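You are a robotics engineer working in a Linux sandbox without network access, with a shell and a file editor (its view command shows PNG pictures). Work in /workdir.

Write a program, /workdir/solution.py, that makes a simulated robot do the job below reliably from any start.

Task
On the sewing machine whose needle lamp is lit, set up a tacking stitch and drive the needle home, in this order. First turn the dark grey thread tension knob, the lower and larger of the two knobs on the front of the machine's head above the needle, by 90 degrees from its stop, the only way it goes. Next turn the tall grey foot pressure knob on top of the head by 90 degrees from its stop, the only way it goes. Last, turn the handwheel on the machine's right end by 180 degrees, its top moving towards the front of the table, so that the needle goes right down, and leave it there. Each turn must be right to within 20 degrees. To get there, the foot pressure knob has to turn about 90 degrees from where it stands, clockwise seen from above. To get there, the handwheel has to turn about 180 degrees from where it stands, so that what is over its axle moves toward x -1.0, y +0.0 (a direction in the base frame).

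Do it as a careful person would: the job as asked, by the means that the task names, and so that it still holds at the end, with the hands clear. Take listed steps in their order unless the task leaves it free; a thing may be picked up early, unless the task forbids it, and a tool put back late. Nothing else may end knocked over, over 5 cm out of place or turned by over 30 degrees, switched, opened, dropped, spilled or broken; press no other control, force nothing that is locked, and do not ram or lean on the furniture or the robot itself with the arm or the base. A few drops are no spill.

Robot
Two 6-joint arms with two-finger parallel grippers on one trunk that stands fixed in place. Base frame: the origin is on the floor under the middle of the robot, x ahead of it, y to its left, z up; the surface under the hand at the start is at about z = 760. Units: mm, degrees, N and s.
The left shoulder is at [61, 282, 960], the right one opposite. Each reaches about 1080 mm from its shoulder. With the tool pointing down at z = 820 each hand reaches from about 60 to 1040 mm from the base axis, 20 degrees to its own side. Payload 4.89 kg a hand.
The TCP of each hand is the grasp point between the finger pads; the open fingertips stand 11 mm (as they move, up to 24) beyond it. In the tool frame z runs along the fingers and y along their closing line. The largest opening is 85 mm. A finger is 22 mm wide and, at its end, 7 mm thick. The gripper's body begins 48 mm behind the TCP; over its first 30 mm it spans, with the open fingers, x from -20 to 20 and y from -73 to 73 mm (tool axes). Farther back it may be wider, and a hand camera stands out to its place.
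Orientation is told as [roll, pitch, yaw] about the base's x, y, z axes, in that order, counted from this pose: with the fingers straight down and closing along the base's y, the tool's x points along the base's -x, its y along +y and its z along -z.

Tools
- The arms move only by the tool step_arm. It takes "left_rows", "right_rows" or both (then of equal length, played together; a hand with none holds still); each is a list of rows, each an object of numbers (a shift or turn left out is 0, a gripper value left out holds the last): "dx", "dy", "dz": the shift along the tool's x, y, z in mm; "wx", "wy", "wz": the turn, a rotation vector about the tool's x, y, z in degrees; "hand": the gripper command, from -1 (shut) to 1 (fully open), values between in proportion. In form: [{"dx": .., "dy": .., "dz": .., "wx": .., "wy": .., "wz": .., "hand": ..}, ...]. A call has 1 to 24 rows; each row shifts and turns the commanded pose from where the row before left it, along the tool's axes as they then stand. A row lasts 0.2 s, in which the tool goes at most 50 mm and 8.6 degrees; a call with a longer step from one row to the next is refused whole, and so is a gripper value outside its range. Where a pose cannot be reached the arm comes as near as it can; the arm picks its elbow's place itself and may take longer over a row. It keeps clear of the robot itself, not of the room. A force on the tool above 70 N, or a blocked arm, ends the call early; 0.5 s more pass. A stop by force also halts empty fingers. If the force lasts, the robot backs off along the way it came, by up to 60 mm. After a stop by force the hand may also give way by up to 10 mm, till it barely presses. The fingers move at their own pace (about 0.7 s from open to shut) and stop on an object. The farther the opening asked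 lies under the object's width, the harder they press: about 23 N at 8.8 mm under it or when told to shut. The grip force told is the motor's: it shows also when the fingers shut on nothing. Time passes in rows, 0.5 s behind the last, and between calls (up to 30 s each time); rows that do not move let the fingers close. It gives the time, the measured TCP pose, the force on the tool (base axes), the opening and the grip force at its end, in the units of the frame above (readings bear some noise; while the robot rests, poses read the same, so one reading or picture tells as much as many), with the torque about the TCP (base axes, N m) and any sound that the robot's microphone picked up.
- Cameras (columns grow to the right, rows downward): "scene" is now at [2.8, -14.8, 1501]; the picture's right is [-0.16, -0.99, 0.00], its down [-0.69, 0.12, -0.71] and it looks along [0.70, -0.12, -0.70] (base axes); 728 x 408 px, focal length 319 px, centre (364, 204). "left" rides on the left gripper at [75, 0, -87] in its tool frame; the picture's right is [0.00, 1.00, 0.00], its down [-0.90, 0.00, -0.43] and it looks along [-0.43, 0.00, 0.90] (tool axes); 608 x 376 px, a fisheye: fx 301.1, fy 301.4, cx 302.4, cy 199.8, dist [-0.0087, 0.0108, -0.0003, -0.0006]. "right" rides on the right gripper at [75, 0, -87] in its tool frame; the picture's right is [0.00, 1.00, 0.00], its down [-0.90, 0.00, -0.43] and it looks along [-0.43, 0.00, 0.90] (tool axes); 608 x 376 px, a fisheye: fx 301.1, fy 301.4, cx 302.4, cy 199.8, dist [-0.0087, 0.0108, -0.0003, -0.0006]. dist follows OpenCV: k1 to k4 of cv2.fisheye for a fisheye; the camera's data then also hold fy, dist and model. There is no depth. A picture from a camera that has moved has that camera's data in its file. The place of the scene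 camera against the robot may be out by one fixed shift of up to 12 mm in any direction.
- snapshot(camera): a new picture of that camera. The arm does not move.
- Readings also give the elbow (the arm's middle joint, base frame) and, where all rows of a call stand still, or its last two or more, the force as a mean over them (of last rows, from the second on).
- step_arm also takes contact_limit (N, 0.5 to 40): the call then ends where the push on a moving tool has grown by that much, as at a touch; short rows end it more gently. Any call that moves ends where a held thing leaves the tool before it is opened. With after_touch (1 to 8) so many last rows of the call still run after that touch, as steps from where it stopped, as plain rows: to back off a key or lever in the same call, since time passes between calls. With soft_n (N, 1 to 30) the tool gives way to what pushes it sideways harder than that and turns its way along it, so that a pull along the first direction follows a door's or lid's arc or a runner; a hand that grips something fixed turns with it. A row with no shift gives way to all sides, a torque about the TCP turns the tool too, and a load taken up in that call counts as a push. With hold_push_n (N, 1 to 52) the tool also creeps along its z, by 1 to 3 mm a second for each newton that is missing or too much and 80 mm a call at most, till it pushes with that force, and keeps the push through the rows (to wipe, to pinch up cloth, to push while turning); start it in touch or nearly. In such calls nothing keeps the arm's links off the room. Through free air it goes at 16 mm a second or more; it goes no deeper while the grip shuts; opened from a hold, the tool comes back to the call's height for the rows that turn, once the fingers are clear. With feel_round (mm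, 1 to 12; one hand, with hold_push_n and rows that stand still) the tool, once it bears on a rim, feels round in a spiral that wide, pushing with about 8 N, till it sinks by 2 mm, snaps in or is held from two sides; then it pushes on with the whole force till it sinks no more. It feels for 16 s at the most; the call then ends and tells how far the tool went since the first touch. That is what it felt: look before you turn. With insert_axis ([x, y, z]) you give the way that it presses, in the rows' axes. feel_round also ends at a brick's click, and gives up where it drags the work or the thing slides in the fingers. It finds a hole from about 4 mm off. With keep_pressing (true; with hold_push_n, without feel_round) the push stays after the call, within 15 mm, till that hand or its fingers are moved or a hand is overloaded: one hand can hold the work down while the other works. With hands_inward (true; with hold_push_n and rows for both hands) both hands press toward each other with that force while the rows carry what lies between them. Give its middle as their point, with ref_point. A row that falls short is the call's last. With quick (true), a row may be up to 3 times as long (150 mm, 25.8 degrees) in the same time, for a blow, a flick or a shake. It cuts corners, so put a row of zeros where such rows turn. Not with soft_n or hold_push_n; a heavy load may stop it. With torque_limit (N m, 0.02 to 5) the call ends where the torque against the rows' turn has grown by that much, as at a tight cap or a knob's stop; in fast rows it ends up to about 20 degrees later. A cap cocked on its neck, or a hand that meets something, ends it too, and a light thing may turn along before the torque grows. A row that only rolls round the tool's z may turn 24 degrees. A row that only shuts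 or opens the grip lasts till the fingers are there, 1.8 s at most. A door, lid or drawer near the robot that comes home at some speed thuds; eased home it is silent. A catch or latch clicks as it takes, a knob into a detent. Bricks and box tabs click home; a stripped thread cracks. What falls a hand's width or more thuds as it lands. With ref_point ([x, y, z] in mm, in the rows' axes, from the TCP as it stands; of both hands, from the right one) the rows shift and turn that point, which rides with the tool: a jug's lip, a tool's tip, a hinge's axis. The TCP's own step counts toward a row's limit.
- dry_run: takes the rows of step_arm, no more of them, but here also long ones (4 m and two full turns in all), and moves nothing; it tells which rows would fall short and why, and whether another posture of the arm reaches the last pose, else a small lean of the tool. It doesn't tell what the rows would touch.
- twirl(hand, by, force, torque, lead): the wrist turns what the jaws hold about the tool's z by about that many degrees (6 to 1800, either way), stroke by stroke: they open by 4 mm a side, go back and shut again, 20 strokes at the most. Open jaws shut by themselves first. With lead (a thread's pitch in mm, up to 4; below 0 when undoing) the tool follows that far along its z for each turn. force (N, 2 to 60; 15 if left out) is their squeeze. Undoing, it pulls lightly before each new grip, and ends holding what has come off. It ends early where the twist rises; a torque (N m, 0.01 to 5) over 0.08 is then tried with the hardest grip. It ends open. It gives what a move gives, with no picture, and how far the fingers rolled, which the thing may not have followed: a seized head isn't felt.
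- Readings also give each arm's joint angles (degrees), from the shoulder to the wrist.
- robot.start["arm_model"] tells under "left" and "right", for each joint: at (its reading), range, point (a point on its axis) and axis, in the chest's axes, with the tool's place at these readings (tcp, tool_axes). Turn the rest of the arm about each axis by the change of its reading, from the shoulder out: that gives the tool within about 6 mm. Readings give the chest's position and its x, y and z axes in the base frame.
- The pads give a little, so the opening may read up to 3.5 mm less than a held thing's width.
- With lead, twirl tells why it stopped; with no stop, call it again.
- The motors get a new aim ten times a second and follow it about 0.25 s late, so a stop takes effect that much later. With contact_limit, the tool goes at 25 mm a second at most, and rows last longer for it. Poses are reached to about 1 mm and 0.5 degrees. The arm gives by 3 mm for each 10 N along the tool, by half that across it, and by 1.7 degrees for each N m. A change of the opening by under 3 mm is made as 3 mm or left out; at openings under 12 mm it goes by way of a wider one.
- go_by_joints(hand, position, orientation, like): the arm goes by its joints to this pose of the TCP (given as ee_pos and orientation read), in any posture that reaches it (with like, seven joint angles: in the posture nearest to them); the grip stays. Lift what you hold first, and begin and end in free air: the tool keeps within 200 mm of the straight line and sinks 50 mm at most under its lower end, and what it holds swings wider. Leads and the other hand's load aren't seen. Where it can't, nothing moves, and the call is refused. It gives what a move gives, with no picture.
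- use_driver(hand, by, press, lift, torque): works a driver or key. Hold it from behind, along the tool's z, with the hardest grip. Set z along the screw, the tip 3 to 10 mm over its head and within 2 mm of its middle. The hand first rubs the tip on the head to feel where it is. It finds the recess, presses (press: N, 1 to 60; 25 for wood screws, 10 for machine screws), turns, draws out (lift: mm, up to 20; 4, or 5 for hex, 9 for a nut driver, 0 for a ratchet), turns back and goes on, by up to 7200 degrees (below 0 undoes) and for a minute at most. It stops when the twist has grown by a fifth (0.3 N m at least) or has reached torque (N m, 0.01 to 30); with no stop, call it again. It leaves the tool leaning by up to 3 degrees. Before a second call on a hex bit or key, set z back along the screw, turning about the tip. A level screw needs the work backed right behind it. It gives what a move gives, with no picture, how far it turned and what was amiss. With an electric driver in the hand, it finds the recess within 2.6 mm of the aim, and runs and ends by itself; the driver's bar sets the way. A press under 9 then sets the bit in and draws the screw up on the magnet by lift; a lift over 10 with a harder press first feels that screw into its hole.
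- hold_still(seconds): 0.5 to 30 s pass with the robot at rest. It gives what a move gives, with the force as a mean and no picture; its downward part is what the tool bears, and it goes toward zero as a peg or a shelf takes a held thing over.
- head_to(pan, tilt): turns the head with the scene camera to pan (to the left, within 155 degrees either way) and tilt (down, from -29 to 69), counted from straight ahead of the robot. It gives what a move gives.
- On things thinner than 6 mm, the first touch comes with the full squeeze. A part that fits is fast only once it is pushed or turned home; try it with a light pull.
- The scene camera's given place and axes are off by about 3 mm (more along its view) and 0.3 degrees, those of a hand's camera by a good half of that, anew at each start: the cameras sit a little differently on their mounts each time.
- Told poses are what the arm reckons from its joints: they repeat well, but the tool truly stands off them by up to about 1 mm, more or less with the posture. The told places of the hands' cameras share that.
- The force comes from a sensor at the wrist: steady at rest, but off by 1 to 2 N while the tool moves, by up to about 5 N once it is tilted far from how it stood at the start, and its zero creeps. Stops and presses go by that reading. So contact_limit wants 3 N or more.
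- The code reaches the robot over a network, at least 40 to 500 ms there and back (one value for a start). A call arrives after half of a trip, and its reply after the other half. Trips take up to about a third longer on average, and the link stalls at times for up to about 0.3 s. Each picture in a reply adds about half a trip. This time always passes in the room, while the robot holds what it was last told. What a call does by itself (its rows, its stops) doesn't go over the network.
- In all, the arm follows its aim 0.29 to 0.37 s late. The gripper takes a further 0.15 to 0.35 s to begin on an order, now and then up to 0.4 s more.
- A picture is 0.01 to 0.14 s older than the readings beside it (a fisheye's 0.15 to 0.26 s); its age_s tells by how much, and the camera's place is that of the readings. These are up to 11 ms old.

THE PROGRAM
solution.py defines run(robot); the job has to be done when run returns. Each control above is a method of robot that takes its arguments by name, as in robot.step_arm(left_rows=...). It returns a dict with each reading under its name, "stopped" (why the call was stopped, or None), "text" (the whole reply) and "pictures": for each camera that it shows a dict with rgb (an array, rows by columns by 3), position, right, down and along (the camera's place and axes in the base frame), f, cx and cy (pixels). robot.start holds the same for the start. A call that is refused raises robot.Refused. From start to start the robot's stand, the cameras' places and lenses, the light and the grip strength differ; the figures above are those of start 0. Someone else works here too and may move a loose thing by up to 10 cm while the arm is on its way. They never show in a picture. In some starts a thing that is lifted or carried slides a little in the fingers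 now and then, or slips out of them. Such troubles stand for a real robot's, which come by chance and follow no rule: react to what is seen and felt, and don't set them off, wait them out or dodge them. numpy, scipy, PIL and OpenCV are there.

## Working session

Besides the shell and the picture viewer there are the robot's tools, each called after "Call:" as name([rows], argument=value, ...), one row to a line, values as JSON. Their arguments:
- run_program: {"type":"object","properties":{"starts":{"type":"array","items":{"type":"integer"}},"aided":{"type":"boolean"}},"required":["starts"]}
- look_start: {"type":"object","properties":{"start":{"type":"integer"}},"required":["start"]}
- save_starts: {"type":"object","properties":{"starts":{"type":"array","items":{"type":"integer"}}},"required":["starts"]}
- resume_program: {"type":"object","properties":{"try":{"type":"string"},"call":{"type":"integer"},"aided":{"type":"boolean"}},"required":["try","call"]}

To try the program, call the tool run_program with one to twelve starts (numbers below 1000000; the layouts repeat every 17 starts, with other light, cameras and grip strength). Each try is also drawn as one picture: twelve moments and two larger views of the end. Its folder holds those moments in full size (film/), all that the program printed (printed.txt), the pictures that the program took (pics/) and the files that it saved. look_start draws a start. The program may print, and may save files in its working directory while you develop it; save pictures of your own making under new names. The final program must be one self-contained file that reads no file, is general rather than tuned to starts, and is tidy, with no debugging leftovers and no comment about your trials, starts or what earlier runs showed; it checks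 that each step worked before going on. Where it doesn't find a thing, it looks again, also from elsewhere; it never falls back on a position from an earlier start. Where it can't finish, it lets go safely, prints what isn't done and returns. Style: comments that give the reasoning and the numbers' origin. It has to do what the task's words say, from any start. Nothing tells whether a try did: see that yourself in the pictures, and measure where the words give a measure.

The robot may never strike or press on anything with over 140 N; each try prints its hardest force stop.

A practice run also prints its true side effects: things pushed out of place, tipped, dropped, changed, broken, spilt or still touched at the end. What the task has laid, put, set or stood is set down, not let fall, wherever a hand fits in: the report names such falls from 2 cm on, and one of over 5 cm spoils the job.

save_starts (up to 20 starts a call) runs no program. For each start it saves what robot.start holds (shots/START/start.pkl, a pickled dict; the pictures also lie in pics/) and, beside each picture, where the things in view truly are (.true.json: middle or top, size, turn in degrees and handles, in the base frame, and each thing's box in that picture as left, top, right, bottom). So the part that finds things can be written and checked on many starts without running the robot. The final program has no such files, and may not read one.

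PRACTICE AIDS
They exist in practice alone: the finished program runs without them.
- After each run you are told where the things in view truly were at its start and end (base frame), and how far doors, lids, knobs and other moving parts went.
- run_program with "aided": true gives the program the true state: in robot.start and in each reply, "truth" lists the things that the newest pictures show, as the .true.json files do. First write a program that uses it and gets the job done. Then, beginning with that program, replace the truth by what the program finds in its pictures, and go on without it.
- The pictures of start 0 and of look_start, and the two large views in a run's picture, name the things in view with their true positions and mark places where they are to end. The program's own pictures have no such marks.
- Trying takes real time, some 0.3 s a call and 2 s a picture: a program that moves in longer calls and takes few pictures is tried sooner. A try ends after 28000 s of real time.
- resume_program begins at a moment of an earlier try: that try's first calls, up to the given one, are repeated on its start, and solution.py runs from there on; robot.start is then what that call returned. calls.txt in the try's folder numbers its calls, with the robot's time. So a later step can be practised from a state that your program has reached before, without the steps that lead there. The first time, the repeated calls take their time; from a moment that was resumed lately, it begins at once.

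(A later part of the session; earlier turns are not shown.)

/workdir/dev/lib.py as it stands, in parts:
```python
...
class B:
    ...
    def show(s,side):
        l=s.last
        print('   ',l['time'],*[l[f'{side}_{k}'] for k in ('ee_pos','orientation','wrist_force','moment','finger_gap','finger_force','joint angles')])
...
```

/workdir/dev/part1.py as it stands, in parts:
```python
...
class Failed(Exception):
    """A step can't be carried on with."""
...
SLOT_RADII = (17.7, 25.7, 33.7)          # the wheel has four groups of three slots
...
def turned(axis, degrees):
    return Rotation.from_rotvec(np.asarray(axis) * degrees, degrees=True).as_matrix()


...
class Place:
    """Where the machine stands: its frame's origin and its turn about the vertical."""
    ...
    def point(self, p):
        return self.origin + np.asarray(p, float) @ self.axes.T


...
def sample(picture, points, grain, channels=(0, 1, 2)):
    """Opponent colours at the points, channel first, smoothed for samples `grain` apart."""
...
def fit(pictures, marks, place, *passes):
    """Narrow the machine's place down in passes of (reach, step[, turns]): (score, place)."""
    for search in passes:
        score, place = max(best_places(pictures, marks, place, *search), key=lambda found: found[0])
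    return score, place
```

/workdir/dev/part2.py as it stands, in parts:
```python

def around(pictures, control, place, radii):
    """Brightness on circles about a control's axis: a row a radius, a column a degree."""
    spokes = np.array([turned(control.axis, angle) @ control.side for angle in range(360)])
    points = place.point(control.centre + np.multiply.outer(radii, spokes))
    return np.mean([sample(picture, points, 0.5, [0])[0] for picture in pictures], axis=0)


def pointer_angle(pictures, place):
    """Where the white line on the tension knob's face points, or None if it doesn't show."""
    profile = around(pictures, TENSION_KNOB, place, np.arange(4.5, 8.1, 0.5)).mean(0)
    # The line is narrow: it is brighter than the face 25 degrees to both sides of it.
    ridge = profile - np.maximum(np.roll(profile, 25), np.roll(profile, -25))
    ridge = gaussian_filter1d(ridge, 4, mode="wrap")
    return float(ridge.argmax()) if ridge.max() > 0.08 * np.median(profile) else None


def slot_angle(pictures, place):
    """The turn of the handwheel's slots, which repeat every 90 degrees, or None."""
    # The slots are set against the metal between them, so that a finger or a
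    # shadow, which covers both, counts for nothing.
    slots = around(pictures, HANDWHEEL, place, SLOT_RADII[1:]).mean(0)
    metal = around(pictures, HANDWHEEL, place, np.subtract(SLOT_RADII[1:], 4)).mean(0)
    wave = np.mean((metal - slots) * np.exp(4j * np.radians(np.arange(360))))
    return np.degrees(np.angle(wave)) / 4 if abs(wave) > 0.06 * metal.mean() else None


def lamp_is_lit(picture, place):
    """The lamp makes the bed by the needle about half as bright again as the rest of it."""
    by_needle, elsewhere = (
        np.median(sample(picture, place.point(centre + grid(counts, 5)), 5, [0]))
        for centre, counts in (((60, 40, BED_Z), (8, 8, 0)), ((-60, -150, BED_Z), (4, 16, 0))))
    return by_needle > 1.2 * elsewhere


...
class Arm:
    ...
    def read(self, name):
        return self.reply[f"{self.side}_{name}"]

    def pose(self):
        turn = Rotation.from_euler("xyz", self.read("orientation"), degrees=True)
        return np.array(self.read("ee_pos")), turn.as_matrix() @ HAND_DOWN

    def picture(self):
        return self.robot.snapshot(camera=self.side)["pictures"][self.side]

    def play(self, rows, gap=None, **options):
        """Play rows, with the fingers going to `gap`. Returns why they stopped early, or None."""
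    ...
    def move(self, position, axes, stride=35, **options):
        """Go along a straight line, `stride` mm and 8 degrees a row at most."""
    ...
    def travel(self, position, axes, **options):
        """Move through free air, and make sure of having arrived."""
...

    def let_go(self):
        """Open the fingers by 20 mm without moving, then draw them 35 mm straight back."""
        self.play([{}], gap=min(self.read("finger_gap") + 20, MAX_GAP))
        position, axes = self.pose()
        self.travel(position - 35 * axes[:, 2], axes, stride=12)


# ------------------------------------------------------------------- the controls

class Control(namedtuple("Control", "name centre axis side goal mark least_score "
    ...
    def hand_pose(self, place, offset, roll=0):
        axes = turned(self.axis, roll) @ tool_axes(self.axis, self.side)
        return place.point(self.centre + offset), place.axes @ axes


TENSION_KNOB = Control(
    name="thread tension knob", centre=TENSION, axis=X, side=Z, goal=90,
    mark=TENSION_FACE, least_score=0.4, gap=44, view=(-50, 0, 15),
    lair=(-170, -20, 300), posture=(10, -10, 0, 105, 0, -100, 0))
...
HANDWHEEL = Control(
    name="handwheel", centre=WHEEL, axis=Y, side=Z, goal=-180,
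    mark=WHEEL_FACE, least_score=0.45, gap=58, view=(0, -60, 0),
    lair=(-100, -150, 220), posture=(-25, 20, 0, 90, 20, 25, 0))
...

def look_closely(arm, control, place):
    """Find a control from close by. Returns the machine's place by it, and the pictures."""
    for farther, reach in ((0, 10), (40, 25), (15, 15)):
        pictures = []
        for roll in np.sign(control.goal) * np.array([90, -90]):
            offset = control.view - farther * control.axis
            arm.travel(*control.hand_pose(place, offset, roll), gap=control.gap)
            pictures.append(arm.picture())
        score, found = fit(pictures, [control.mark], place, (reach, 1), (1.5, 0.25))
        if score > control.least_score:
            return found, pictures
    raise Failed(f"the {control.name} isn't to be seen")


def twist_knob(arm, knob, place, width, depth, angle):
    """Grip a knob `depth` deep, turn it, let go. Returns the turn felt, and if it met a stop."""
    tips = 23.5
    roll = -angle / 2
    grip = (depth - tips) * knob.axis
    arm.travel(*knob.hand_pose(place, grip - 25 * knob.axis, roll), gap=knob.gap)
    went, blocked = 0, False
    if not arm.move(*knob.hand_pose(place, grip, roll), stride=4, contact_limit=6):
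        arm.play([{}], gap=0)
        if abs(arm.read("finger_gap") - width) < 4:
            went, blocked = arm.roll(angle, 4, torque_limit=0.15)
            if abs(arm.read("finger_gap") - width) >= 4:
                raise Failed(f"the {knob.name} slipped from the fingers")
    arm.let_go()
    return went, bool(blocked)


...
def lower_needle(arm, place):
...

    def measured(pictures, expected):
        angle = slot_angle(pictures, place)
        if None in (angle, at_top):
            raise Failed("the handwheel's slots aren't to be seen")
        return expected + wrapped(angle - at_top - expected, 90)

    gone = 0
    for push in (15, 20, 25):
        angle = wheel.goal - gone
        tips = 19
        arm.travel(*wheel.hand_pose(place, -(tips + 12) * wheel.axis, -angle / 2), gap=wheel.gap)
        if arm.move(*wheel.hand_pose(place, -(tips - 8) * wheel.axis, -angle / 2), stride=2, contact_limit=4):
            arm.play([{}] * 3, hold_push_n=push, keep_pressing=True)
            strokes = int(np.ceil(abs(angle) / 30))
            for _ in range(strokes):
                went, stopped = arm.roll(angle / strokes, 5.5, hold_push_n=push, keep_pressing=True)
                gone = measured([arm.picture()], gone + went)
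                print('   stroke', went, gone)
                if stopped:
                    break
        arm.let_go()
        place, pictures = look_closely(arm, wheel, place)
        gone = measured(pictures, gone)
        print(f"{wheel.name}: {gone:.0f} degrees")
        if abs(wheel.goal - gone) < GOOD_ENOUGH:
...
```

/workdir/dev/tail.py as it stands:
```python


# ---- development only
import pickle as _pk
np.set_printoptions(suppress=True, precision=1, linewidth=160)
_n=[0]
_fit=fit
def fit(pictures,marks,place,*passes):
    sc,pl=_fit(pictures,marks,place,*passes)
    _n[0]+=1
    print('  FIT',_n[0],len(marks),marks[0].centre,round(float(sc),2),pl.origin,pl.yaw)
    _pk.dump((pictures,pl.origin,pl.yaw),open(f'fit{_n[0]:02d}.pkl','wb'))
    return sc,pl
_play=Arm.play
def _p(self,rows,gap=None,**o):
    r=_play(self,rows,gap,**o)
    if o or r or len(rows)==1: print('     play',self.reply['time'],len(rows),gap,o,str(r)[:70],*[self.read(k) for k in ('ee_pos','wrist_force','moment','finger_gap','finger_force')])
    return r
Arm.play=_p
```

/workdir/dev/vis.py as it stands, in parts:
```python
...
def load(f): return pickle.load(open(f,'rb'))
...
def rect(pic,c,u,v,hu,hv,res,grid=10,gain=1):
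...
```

Call:
run_program(starts=[3])

```text
start 3: the program crashed; ended at 26 s after 12 calls; force stops 0; side effects: none; picture: runs/008_start3/film.png
truly, at the start (base frame, mm): thread tension knob middle [656.0, 253.0, 845.0], turned to 0.0 degrees (shut 0.0, open 180.0); foot pressure knob middle [736.0, 288.0, 997.0], turned to 0.0 degrees (shut 0.0, open 180.0); handwheel middle [715.0, -142.0, 910.0], turned to 0.0 degrees (shut 0.0, open 360.0); power switch middle [651.0, -58.0, 936.0], turned to 14.0 degrees (shut -14.0, open 14.0)
truly, at the end (base frame, mm): thread tension knob middle [656.0, 253.0, 845.0], turned to 0.0 degrees (shut 0.0, open 180.0); foot pressure knob middle [736.0, 288.0, 997.0], turned to 0.0 degrees (shut 0.0, open 180.0); handwheel middle [715.0, -142.0, 910.0], turned to 0.0 degrees (shut 0.0, open 360.0); feather trim middle [631.0, 281.0, 762.0], its own corners [[506.0, 266.0, 761.0], [751.0, 269.0, 763.0], [747.0, 298.0, 762.0], [508.0, 296.0, 761.0]], 100% lying open; take-up lever middle [683.0, 279.0, 929.0], turned to 0.0 degrees (shut -35.0, open 55.0); pre-tension knob middle [661.0, 214.0, 948.0], turned to 90.0 degrees (shut 0.0, open 180.0); needle bar middle [722.0, 283.0, 825.0], slid to 0.0 (shut -1.0, open 32.0); presser foot middle [734.0, 284.0, 792.0], slid to -0.0 (shut 0.0, open 10.0); feather trim middle [651.0, 132.0, 762.0], its own corners [[615.0, 172.0, 763.0], [608.0, 35.0, 761.0], [746.0, 145.0, 763.0], [738.0, 154.0, 763.0]], 100% lying open; bobbin slide plate middle [708.0, 342.0, 761.0], slid to 0.0 (shut 0.0, open 56.0); stitch length dial middle [653.0, -30.0, 858.0], turned to 0.0 degrees (shut -90.0, open 90.0); winder spindle middle [715.0, 0.0, 985.0], turned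 to 0.0 degrees (shut 0.0, open 360.0); reverse lever middle [631.0, -50.0, 816.0], turned to -0.0 degrees (shut 0.0, open 24.0); power switch middle [651.0, -58.0, 936.0], turned to 14.0 degrees (shut -14.0, open 14.0); bobbin winder latch middle [719.0, -31.0, 993.0], turned to 0.0 degrees (shut 0.0, open 26.0); feather trim middle [638.0, -320.0, 761.0], its own corners [[620.0, -191.0, 761.0], [620.0, -449.0, 761.0], [650.0, -451.0, 761.0], [650.0, -189.0, 761.0]], 100% lying open
truly, parts that move: thread tension knob turns from 0 (shut) to 180 (open) degrees: 0 at the start, 0 to 0 on the way, 0 at the end; foot pressure knob turns from 0 (shut) to 180 (open) degrees: 0 at the start, 0 to 0 on the way, 0 at the end; handwheel turns from 0 (shut) to 360 (open) degrees: 0 at the start, 0 to 0 on the way, 0 at the end; power switch turns from -14 (shut) to 14 (open) degrees: 14 at the start, 14 to 14 on the way, 14 at the end; bobbin winder latch turns from 0 (shut) to 26 (open) degrees: 0 at the start, 0 to 0 on the way, 0 at the end; winder spindle turns from 0 (shut) to 360 (open) degrees: 0 at the start, 0 to 0 on the way, 0 at the end; sew button slides from 0 (shut) to 3 (open) mm: -0 at the start, -0 to -0 on the way, -0 at the end; stitch length dial turns from -90 (shut) to 90 (open) degrees: 0 at the start, 0 to 0 on the way, 0 at the end
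  FIT 1 2 (9, -275, 100) 0.84 [648. 258. 848.] 0
coarse [648. 258. 848.] 0
  FIT 2 3 (9, -257, 120.5) 0.8 [652.5 254.8 845. ] -1.5
survey [652.5 254.8 845. ] -1.5
Traceback (most recent call last):
  File "solution.py", line 535, in run
    step(arm, place)
    ~~~~^^^^^^^^^^^^
  File "solution.py", line 460, in set_tension
    place, pictures = look_closely(arm, knob, place)
                      ~~~~~~~~~~~~^^^^^^^^^^^^^^^^^^
  File "solution.py", line 433, in look_closely
    arm.travel(*control.hand_pose(place, offset, roll), gap=control.gap)
    ~~~~~~~~~~^^^^^^^^^^^^^^^^^^^^^^^^^^^^^^^^^^^^^^^^^^^^^^^^^^^^^^^^^^
  File "solution.py", line 327, in travel
    raise Failed(f"the {self.side} arm can't reach {np.round(position)}")
<run_path>.Failed: the left arm can't reach [603. 256. 860.]
```

```bash
cd /workdir; cat runs/008_start3/calls.txt; for f in runs/008_start3/pics/0{0[1-9],1?}_left.json; do echo $f $(cut -c1-60 $f); done
```

```text
1 3.4 s go_by_joints
2 8.1 s go_by_joints
3 10.3 s step_arm
4 10.4 s snapshot
5 12.3 s step_arm
6 12.4 s snapshot
7 17.5 s step_arm
8 20.6 s step_arm
9 20.8 s snapshot
10 24.0 s step_arm
11 25.0 s step_arm
12 26.0 s step_arm
runs/008_start3/pics/005_left.json {"position": [469.9, 67.0, 1103.5], "right": [-0.0, -1.0, 0.
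runs/008_start3/pics/007_left.json {"position": [470.8, 227.9, 1103.4], "right": [-0.0027, -1.0
runs/008_start3/pics/011_left.json {"position": [512.8, 183.0, 858.9], "right": [0.0018, 0.0053
```

View /workdir/runs/008_start3/film.png

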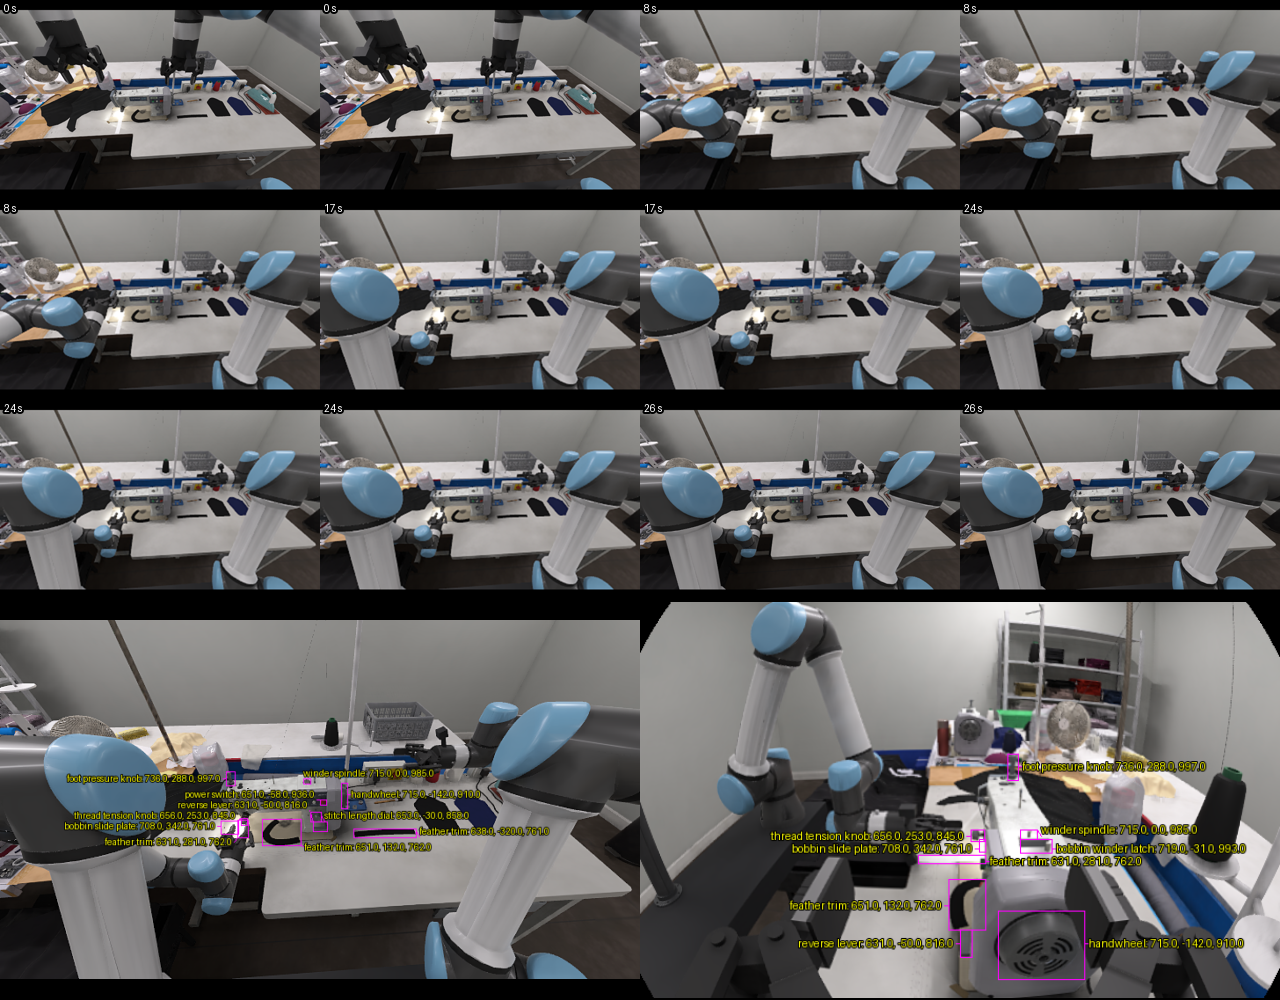

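```bash
cd /workdir; sed -i 's/np.array(\[90, -90\])/np.array([85, -85])/' dev/part2.py; cat dev/part1.py dev/part2.py dev/tail.py > solution.py
```

```text
(no output)
```

Call:
run_program(starts=[3,4])

```text
start 3: the program ran to its end; ended at 161 s after 76 calls; force stops 0; side effects: none; picture: runs/009_start3/film.png
truly, at the start (base frame, mm): thread tension knob middle [656.0, 253.0, 845.0], turned to 0.0 degrees (shut 0.0, open 180.0); foot pressure knob middle [736.0, 288.0, 997.0], turned to 0.0 degrees (shut 0.0, open 180.0); handwheel middle [715.0, -142.0, 910.0], turned to 0.0 degrees (shut 0.0, open 360.0); power switch middle [651.0, -58.0, 936.0], turned to 14.0 degrees (shut -14.0, open 14.0)
truly, at the end (base frame, mm): thread tension knob middle [656.0, 253.0, 845.0], turned to 90.1 degrees (shut 0.0, open 180.0); foot pressure knob middle [736.0, 288.0, 997.0], turned to 90.6 degrees (shut 0.0, open 180.0); handwheel middle [715.0, -142.0, 910.0], turned to 181.2 degrees (shut 0.0, open 360.0); pre-tension knob middle [661.0, 214.0, 948.0], turned to 90.0 degrees (shut 0.0, open 180.0); power switch middle [651.0, -58.0, 936.0], turned to 14.0 degrees (shut -14.0, open 14.0); bobbin winder latch middle [719.0, -31.0, 993.0], turned to 0.0 degrees (shut 0.0, open 26.0); winder spindle middle [715.0, 0.0, 985.0], turned to 0.0 degrees (shut 0.0, open 360.0); sew button middle [651.0, 5.0, 936.0], slid to -0.0 (shut 0.0, open 3.0); feather trim middle [638.0, -320.0, 761.0], its own corners [[620.0, -191.0, 761.0], [620.0, -449.0, 761.0], [650.0, -451.0, 761.0], [650.0, -189.0, 761.0]], 100% lying open; stitch length dial middle [653.0, -30.0, 858.0], turned to 0.0 degrees (shut -90.0, open 90.0); thread cone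 middle [940.0, -115.0, 1077.0], turned -90.0 degrees; reverse lever middle [631.0, -50.0, 816.0], turned to -0.0 degrees (shut 0.0, open 24.0); bobbin middle [824.0, -254.0, 768.0], turned -90.0 degrees; bobbin tray middle [810.0, -220.0, 767.0], turned -90.0 degrees; feather trim middle [631.0, 281.0, 762.0], its own corners [[506.0, 266.0, 761.0], [751.0, 269.0, 763.0], [747.0, 298.0, 762.0], [508.0, 296.0, 761.0]], 100% lying open; bobbin middle [827.0, -190.0, 768.0], turned -90.0 degrees
truly, parts that move: thread tension knob turns from 0 (shut) to 180 (open) degrees: 0 at the start, 0 to 90.1 on the way, 90.1 at the end; foot pressure knob turns from 0 (shut) to 180 (open) degrees: 0 at the start, 0 to 90.6 on the way, 90.6 at the end; handwheel turns from 0 (shut) to 360 (open) degrees: 0 at the start, 0 to 181.2 on the way, 181.2 at the end; power switch turns from -14 (shut) to 14 (open) degrees: 14 at the start, 14 to 14 on the way, 14 at the end; bobbin winder latch turns from 0 (shut) to 26 (open) degrees: 0 at the start, 0 to 0 on the way, 0 at the end; winder spindle turns from 0 (shut) to 360 (open) degrees: 0 at the start, 0 to 0 on the way, 0 at the end; sew button slides from 0 (shut) to 3 (open) mm: -0 at the start, -0 to -0 on the way, -0 at the end; stitch length dial turns from -90 (shut) to 90 (open) degrees: 0 at the start, 0 to 0 on the way, 0 at the end
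 102.6 1 58 {} None [715.8, -186.8, 909.8] [0.2, 4.2, 3.2] [-0.42, -0.01, 0.08] 58.3 0.0
     play 105.2 11 None {'contact_limit': 4} stopped in row 10 (right hand): the force on the tool changed by as mu [715.4, -173.3, 909.9] [0.3, 3.1, 3.1] [-0.44, 0.0, 0.06] 58.3 0.1
     play 107.2 3 None {'hold_push_n': 15, 'keep_pressing': True} None [715.5, -173.2, 910.1] [-1.1, -18.7, 3.6] [-0.39, 0.0, 0.36] 57.5 8.5
     play 109.3 6 None {'hold_push_n': 15, 'keep_pressing': True} None [715.3, -173.3, 910.9] [-2.4, -14.3, 5.3] [-0.14, 0.06, 0.49] 57.2 6.3
   stroke -29.599878697724424 -30.782136787555405
     play 111.5 6 None {'hold_push_n': 15, 'keep_pressing': True} None [714.6, -173.3, 911.2] [-3.5, -14.7, 5.7] [-0.29, 0.05, 0.7] 57.2 6.0
   stroke -29.89971390397637 -60.80882514520643
     play 112.8 6 None {'hold_push_n': 15, 'keep_pressing': True} stopped in row 3 (right hand): the held thing left the tool; the comma [714.8, -173.7, 911.7] [0.0, 2.0, 4.8] [-0.49, -0.06, 0.08] 55.6 0.8
   stroke -2.8956419257130133 -64.18037362542105
     play 115.1 1 75.6 {} None [715.0, -171.8, 911.7] [0.1, 4.4, 3.5] [-0.45, 0.0, 0.09] 75.9 0.0
  FIT 7 1 [  67. -407.   65.] 0.48 [659.5 253.4 845. ] -1.5
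handwheel: -64 degrees
     play 131.9 11 None {'contact_limit': 4} stopped in row 9 (right hand): the force on the tool changed by as muc [715.7, -173.7, 909.5] [0.4, 3.6, 3.5] [-0.42, 0.02, 0.1] 58.3 0.4
     play 134.2 3 None {'hold_push_n': 20, 'keep_pressing': True} None [715.1, -171.8, 910.9] [-6.6, -19.3, 6.1] [-0.29, 0.02, 0.53] 61.3 9.1
     play 136.2 6 None {'hold_push_n': 20, 'keep_pressing': True} None [714.6, -173.0, 910.9] [-6.3, -19.2, 6.4] [-0.44, 0.07, 0.79] 57.2 7.5
   stroke -28.9991381268688 -86.56440977767038
     play 138.4 6 None {'hold_push_n': 20, 'keep_pressing': True} None [714.3, -173.1, 910.8] [-7.7, -20.0, 7.3] [-0.46, 0.07, 0.77] 57.2 8.1
   stroke -28.84164925692785 -116.70107925273808
     play 140.6 6 None {'hold_push_n': 20, 'keep_pressing': True} None [714.1, -173.1, 910.6] [-8.7, -19.3, 8.2] [-0.48, 0.06, 0.8] 57.2 8.4
   stroke -28.856899577227452 -144.5717072738563
     play 143.0 6 None {'hold_push_n': 20, 'keep_pressing': True} None [714.0, -173.1, 910.3] [-9.7, -20.1, 5.3] [-0.64, 0.03, 0.75] 57.2 7.9
   stroke -28.999904235961324 -174.15513837178494
     play 145.2 1 77.2 {} None [715.5, -163.9, 909.5] [-1.2, 0.4, 4.5] [-0.59, 0.06, 0.2] 86.1 1.3
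  FIT 8 1 [  67. -407.   65.] 0.47 [659.7 253.4 845. ] -1.5
handwheel: -181 degrees

start 4: the program crashed; ended at 133 s after 50 calls; force stops 0; side effects: none; picture: runs/009_start4/film.png
truly, at the start (base frame, mm): thread tension knob middle [556.0, 253.0, 845.0], turned to 0.0 degrees (shut 0.0, open 180.0); foot pressure knob middle [636.0, 288.0, 997.0], turned to 0.0 degrees (shut 0.0, open 180.0); handwheel middle [615.0, -142.0, 910.0], turned to 0.0 degrees (shut 0.0, open 360.0); pre-tension knob middle [561.0, 214.0, 948.0], turned to 90.0 degrees (shut 0.0, open 180.0); bobbin winder latch middle [619.0, -30.0, 993.0], turned to 0.0 degrees (shut 0.0, open 26.0); power switch middle [551.0, -58.0, 936.0], turned to 14.0 degrees (shut -14.0, open 14.0); winder spindle middle [615.0, 0.0, 985.0], turned to 0.0 degrees (shut 0.0, open 360.0); sew button middle [551.0, 5.0, 936.0], slid to -0.0 (shut 0.0, open 3.0)
truly, at the end (base frame, mm): thread tension knob middle [556.0, 253.0, 845.0], turned to 90.2 degrees (shut 0.0, open 180.0); foot pressure knob middle [636.0, 288.0, 997.0], turned to 90.8 degrees (shut 0.0, open 180.0); handwheel middle [615.0, -142.0, 910.0], turned to 0.0 degrees (shut 0.0, open 360.0); empty bobbin middle [694.0, -220.0, 768.0], turned -90.0 degrees; empty bobbin middle [694.0, -186.0, 768.0], turned -90.0 degrees; bobbin tray middle [710.0, -220.0, 767.0], turned -90.0 degrees; power switch middle [551.0, -58.0, 936.0], turned to 14.0 degrees (shut -14.0, open 14.0); bobbin middle [727.0, -190.0, 768.0], turned -90.0 degrees; feather trim middle [538.0, -320.0, 761.0], its own corners [[520.0, -191.0, 761.0], [520.0, -449.0, 761.0], [550.0, -451.0, 761.0], [550.0, -189.0, 761.0]], 100% lying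 open; stitch length dial middle [553.0, -30.0, 858.0], turned to 0.0 degrees (shut -90.0, open 90.0); bobbin winder latch middle [619.0, -30.0, 993.0], turned to 0.0 degrees (shut 0.0, open 26.0); reverse lever middle [531.0, -50.0, 816.0], turned to -0.0 degrees (shut 0.0, open 24.0); winder spindle middle [615.0, 0.0, 985.0], turned to 0.0 degrees (shut 0.0, open 360.0); sew button middle [551.0, 5.0, 936.0], slid to -0.0 (shut 0.0, open 3.0); sewing machine cord middle [817.0, -229.0, 769.0]; pre-tension knob middle [561.0, 214.0, 948.0], turned to 90.0 degrees (shut 0.0, open 180.0)
truly, parts that move: thread tension knob turns from 0 (shut) to 180 (open) degrees: 0 at the start, 0 to 90.2 on the way, 90.2 at the end; foot pressure knob turns from 0 (shut) to 180 (open) degrees: 0 at the start, 0 to 90.8 on the way, 90.8 at the end; handwheel turns from 0 (shut) to 360 (open) degrees: 0 at the start, 0 to 0 on the way, 0 at the end; pre-tension knob turns from 0 (shut) to 180 (open) degrees: 90 at the start, 90 to 90 on the way, 90 at the end; bobbin winder latch turns from 0 (shut) to 26 (open) degrees: 0 at the start, 0 to 0 on the way, 0 at the end; power switch turns from -14 (shut) to 14 (open) degrees: 14 at the start, 14 to 14 on the way, 14 at the end; winder spindle turns from 0 (shut) to 360 (open) degrees: 0 at the start, 0 to 0 on the way, 0 at the end; sew button slides from 0 (shut) to 3 (open) mm: -0 at the start, -0 to -0 on the way, -0 at the end
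  FIT 1 2 (9, -275, 100) 0.8 [537.4 253.8 854. ] -2
coarse [537.4 253.8 854. ] -2
  FIT 2 3 (9, -257, 120.5) 0.83 [554.1 255.6 845. ] -1.0
survey [554.1 255.6 845. ] -1.0
  FIT 3 1 [0. 0. 0.] 0.71 [548.4 254.  846.8] -1.0
     play 31.3 7 None {'contact_limit': 6} None [536.6, 253.9, 846.3] [-2.5, -2.1, 0.0] [-0.21, 0.05, 0.22] 43.9 0.0
     play 33.6 1 0 {} None [536.5, 254.5, 846.0] [-4.0, 0.1, 0.0] [-0.19, 0.29, 0.45] 23.3 21.4
     play 39.3 23 None {'torque_limit': 0.15} None [536.3, 255.0, 846.1] [-4.0, 2.0, -0.7] [-0.22, 0.02, 0.34] 23.3 21.0
     play 41.2 1 43.3 {} None [536.2, 255.0, 846.1] [-2.2, -2.1, -0.8] [-0.22, -0.06, 0.23] 43.2 0.0
  FIT 4 1 [0. 0. 0.] 0.68 [548.1 254.  847. ] -1.0
thread tension knob: 89 degrees
  FIT 5 1 (68, 0, 125) 0.84 [551.3 253.2 848.5] -1.0
     play 78.6 7 None {'contact_limit': 6} None [639.8, 286.5, 1036.7] [-0.6, 0.0, 0.6] [0.01, -0.12, 0.03] 38.4 0.1
     play 80.3 1 0 {} None [637.8, 288.8, 1037.2] [-8.0, 6.4, 2.0] [0.09, -0.07, 0.02] 17.3 20.9
     play 85.8 23 None {'torque_limit': 0.15} None [638.0, 286.7, 1036.9] [-7.1, 1.4, 0.6] [0.02, 0.01, 0.03] 17.3 20.3
     play 87.6 1 37.3 {} None [638.0, 286.8, 1036.9] [0.0, 0.2, 0.2] [0.0, -0.04, 0.02] 37.2 0.1
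foot pressure knob: 90 degrees
  FIT 6 1 [  67. -407.   65.] 0.34 [557.3 253.3 848.2] -1.0
  FIT 7 1 [  67. -407.   65.] 0.35 [557.3 252.6 848. ] -1.0
  FIT 8 1 [  67. -407.   65.] 0.34 [557.3 253.3 848.2] -1.0
Traceback (most recent call last):
  File "solution.py", line 535, in run
    step(arm, place)
    ~~~~^^^^^^^^^^^^
  File "solution.py", line 491, in lower_needle
    place, pictures = look_closely(arm, wheel, place)
                      ~~~~~~~~~~~~^^^^^^^^^^^^^^^^^^^
  File "solution.py", line 438, in look_closely
    raise Failed(f"the {control.name} isn't to be seen")
<run_path>.Failed: the handwheel isn't to be seen
```

```bash
cd /workdir; cat > t6.py <<'E'
import sys; sys.path.insert(0,'dev')
from vis import *
rows=[]
for d,T,f in (('runs/009_start4/',[548,253,845.],('fit06','fit03','fit04')),('runs/009_start3/',[648,253,845.],('fit06','fit03','fit04'))):
    T=np.array(T)
    P,o,y=load(d+f[0]+'.pkl')
    r=[cv2.resize(P[0]['rgb'][:,:,::-1],(648,401))]+[rect(p,T+[67,-407,65],[1,0,0],[0,0,-1],50,50,0.25,0,3) for p in P]
    rows.append(np.hstack(r))
    r=[]
    for n in f[1:]:
        P,o,y=load(d+n+'.pkl')
        r+=[rect(p,o,[0,-1,0],[0,0,-1],18,18,0.1,0,2) for p in P]
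    rows.append(np.pad(np.hstack(r),((0,0),(0,1450-4*361),(0,0))))
cv2.imwrite('/tmp/a.png',np.vstack(rows))
E
python3 t6.py; grep -n FIT runs/009_start3/printed.txt; grep -n degrees runs/009_start3/printed.txt
```

```text
1:  FIT 1 2 (9, -275, 100) 0.84 [648. 258. 848.] 0
3:  FIT 2 3 (9, -257, 120.5) 0.81 [652.5 254.8 845. ] -1.5
5:  FIT 3 1 [0. 0. 0.] 0.7 [648.7 252.7 844.5] -1.5
10:  FIT 4 1 [0. 0. 0.] 0.7 [648.5 252.7 844.8] -1.5
12:  FIT 5 1 (68, 0, 125) 0.84 [648.8 253.9 843.2] -1.5
18:  FIT 6 1 [  67. -407.   65.] 0.49 [659.7 253.7 845. ] -1.5
29:  FIT 7 1 [  67. -407.   65.] 0.48 [659.5 253.4 845. ] -1.5
42:  FIT 8 1 [  67. -407.   65.] 0.47 [659.7 253.4 845. ] -1.5
11:thread tension knob: 89 degrees
17:foot pressure knob: 90 degrees
30:handwheel: -64 degrees
43:handwheel: -181 degrees
```

View /tmp/a.png

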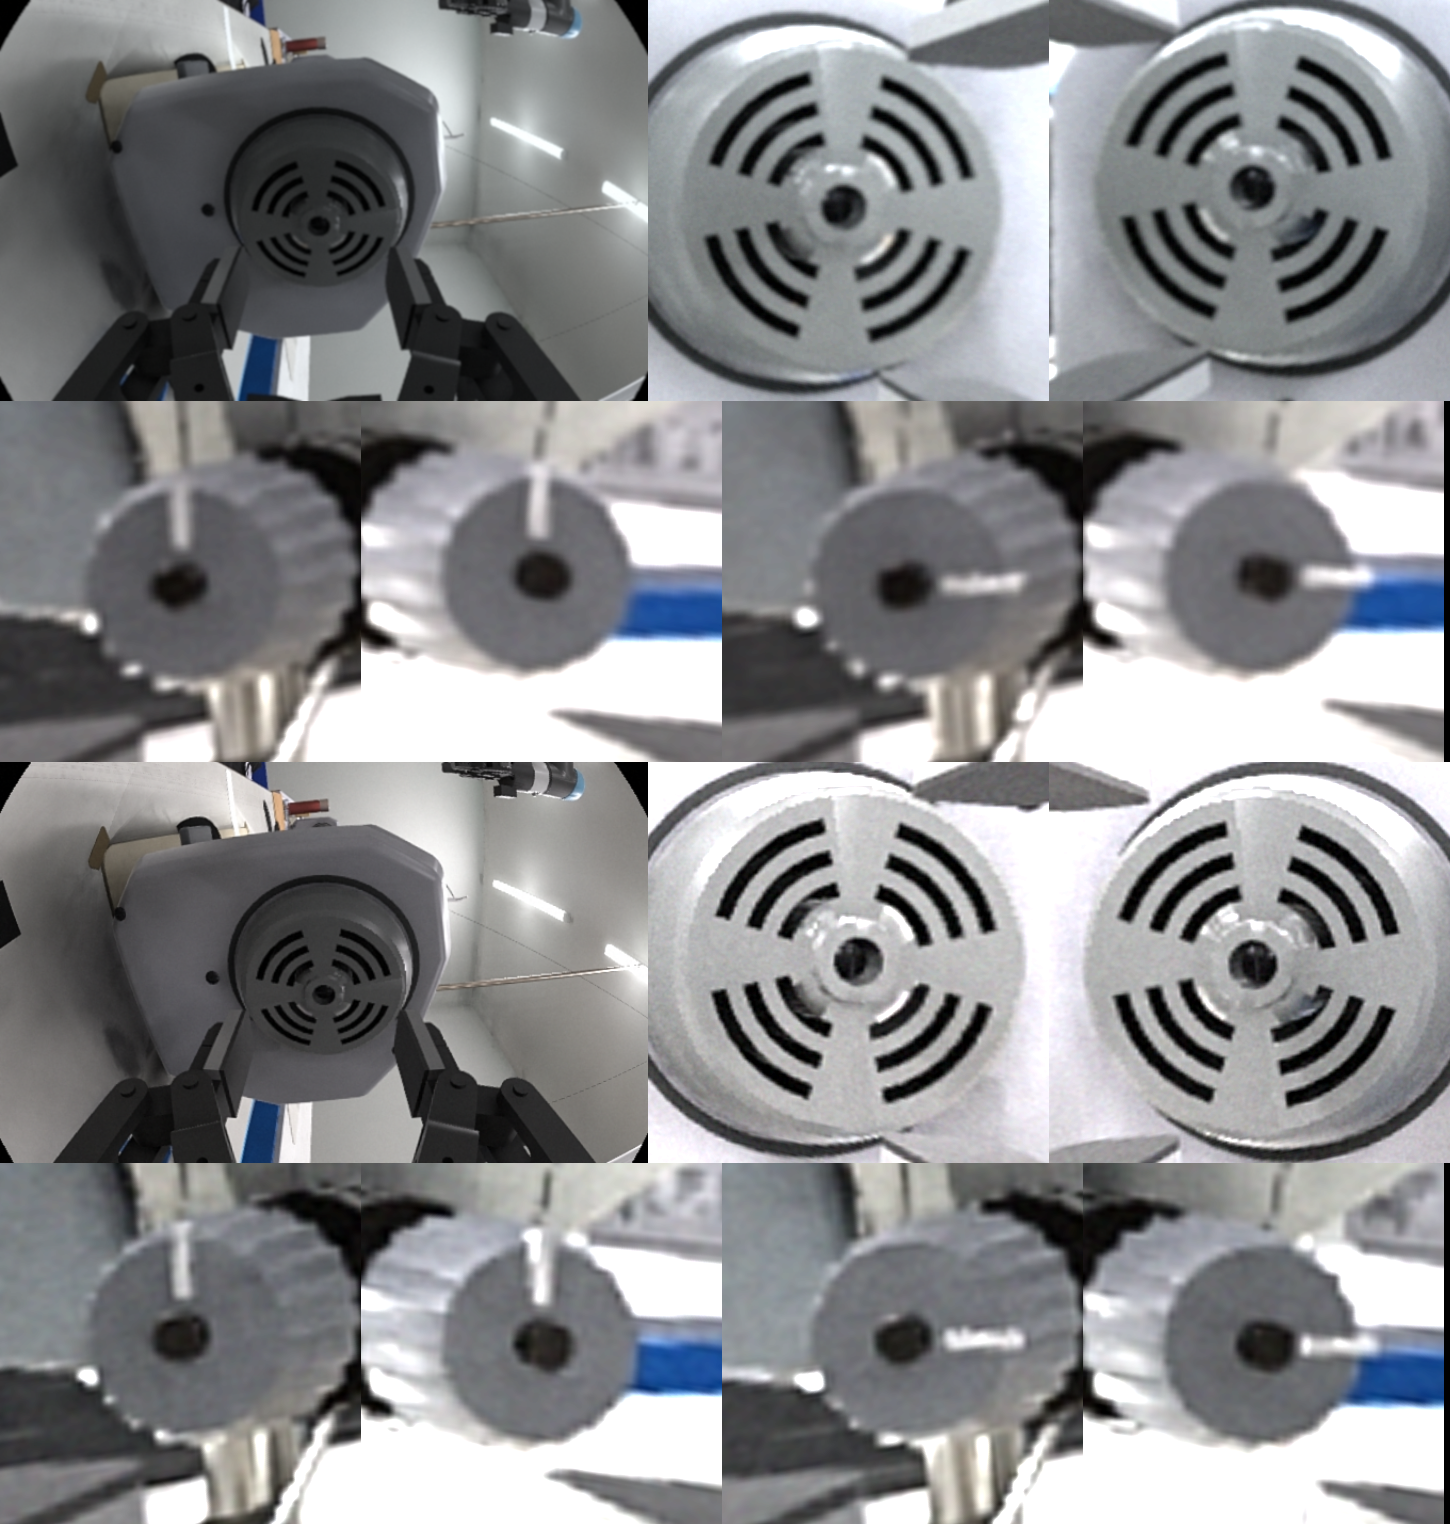

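```bash
cd /workdir; python3 - <<'E'
s=open('dev/part2.py').read()
a=s.index('def around('); b=s.index('def lamp_is_lit')
s=s[:a]+'''def sight(picture, mark, place, reach):
    """Find a mark in one picture. The place found is true only across the line of sight."""
    return Sight(picture, *fit([picture], [mark], place, (reach, 1), (1, 0.25)))


def crossing(sights, mark):
    """The machine's place, from the point where the lines of sight to a mark pass closest."""
    across, aims = [], []
    for seen in sights:
        eye = seen.picture["position"]
        line = seen.place.point(mark.centre) - eye
        across.append(np.eye(3) - np.outer(line, line) / (line @ line))
        aims.append(across[-1] @ eye)
    centre = np.linalg.solve(sum(across), sum(aims))
    place = sights[0].place
    return Place(centre - place.axes @ mark.centre, place.yaw)


def around(sights, control, radii):
    """Brightness round a control's axis, a value a degree, as a mean over radii and sights."""
    spokes = np.array([turned(control.axis, angle) @ control.side for angle in range(360)])
    points = control.centre + np.multiply.outer(radii, spokes)
    return np.mean([sample(seen.picture, seen.place.point(points), 0.5, [0]) for seen in sights],
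                   axis=(0, 1, 2))


def pointer_angle(sights):
    """Where the white line on the tension knob's face points, or None if it doesn't show."""
    profile = around(sights, TENSION_KNOB, np.arange(4.5, 8.1, 0.5))
    # The line is narrow: it is brighter than the face 25 degrees to both sides of it.
    ridge = profile - np.maximum(np.roll(profile, 25), np.roll(profile, -25))
    ridge = gaussian_filter1d(ridge, 4, mode="wrap")
    return float(ridge.argmax()) if ridge.max() > 0.08 * np.median(profile) else None


def slot_angle(sights):
    """The turn of the handwheel's slots, which repeat every 90 degrees, or None."""
    # The two outer rings of slots are set against the metal just inside them, so
    # that a finger or a shadow, which covers both, counts for nothing.
    slots = around(sights, HANDWHEEL, SLOT_RADII[1:])
    metal = around(sights, HANDWHEEL, np.subtract(SLOT_RADII[1:], 4))
    wave = np.mean((metal - slots) * np.exp(4j * np.radians(np.arange(360))))
    return np.degrees(np.angle(wave)) / 4 if abs(wave) > 0.06 * metal.mean() else None


'''+s[b:]
s=s.replace('''

def sight(''','''

Sight = namedtuple("Sight", "picture score place")


def sight(''',1)
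a=s.index('    def let_go(self)'); b=s.index('# ------------------------------------------------------------------- the controls')
s=s[:a]+'''    def draw_back(self):
        """Take the fingers 35 mm straight back."""
        position, axes = self.pose()
        # The robot may take the end of a push for the loss of a load, and stop once.
        if self.move(position - 35 * axes[:, 2], axes, stride=8):
            self.travel(position - 35 * axes[:, 2], axes, stride=8)


'''+s[b:]
a=s.index('def look_closely'); b=s.index('def twist_knob')
s=s[:a]+'''def look_closely(arm, control, place):
    """Find a control from close by. Returns the machine's place by it, and the sights."""
    for farther, reach in ((0, 10), (40, 25), (15, 15)):
        sights = []
        for roll in np.sign(control.goal) * np.array([85, -85]):
            offset = control.view - farther * control.axis
            arm.travel(*control.hand_pose(place, offset, roll), gap=control.gap)
            sights.append(sight(arm.picture(), control.mark, place, reach))
        if min(seen.score for seen in sights) > control.least_score:
            found = crossing(sights, control.mark)
            print('   LOOK', control.name, found.point(control.centre), [round(float(s.score), 2) for s in sights])
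            return found, sights
    raise Failed(f"the {control.name} isn't to be seen")


'''+s[b:]
s=s.replace('''    arm.let_go()
    return went''','''    arm.play([{}], gap=knob.gap)
    arm.draw_back()
    return went''').replace('arm.let_go()','arm.draw_back()')
s=s.replace('pointer_angle(pictures, place)','pointer_angle(pictures)').replace('slot_angle(pictures, place)','slot_angle(pictures)')
s=s.replace('measured([arm.picture()], gone + went)','measured([sight(arm.picture(), wheel.mark, place, 5)], gone + went)')
s=s.replace('least_score=0.45','least_score=0.35').replace('for push in (15, 20, 25)','for push in (15, 15, 15, 15)')
open('dev/part2.py','w').write(s)
t=open('dev/tail.py').read()
t=t.replace("    print('  FIT'","    if len(marks)>1: print('  FIT'")
t=t.replace("if o or r or len(rows)==1:","if o or r or len(rows)==1:").replace("o,str(r)[:70]","list(o.values()),str(r)[10:70]")
open('dev/tail.py','w').write(t)
E
cat dev/part1.py dev/part2.py dev/tail.py > solution.py
```

```text
(no output)
```

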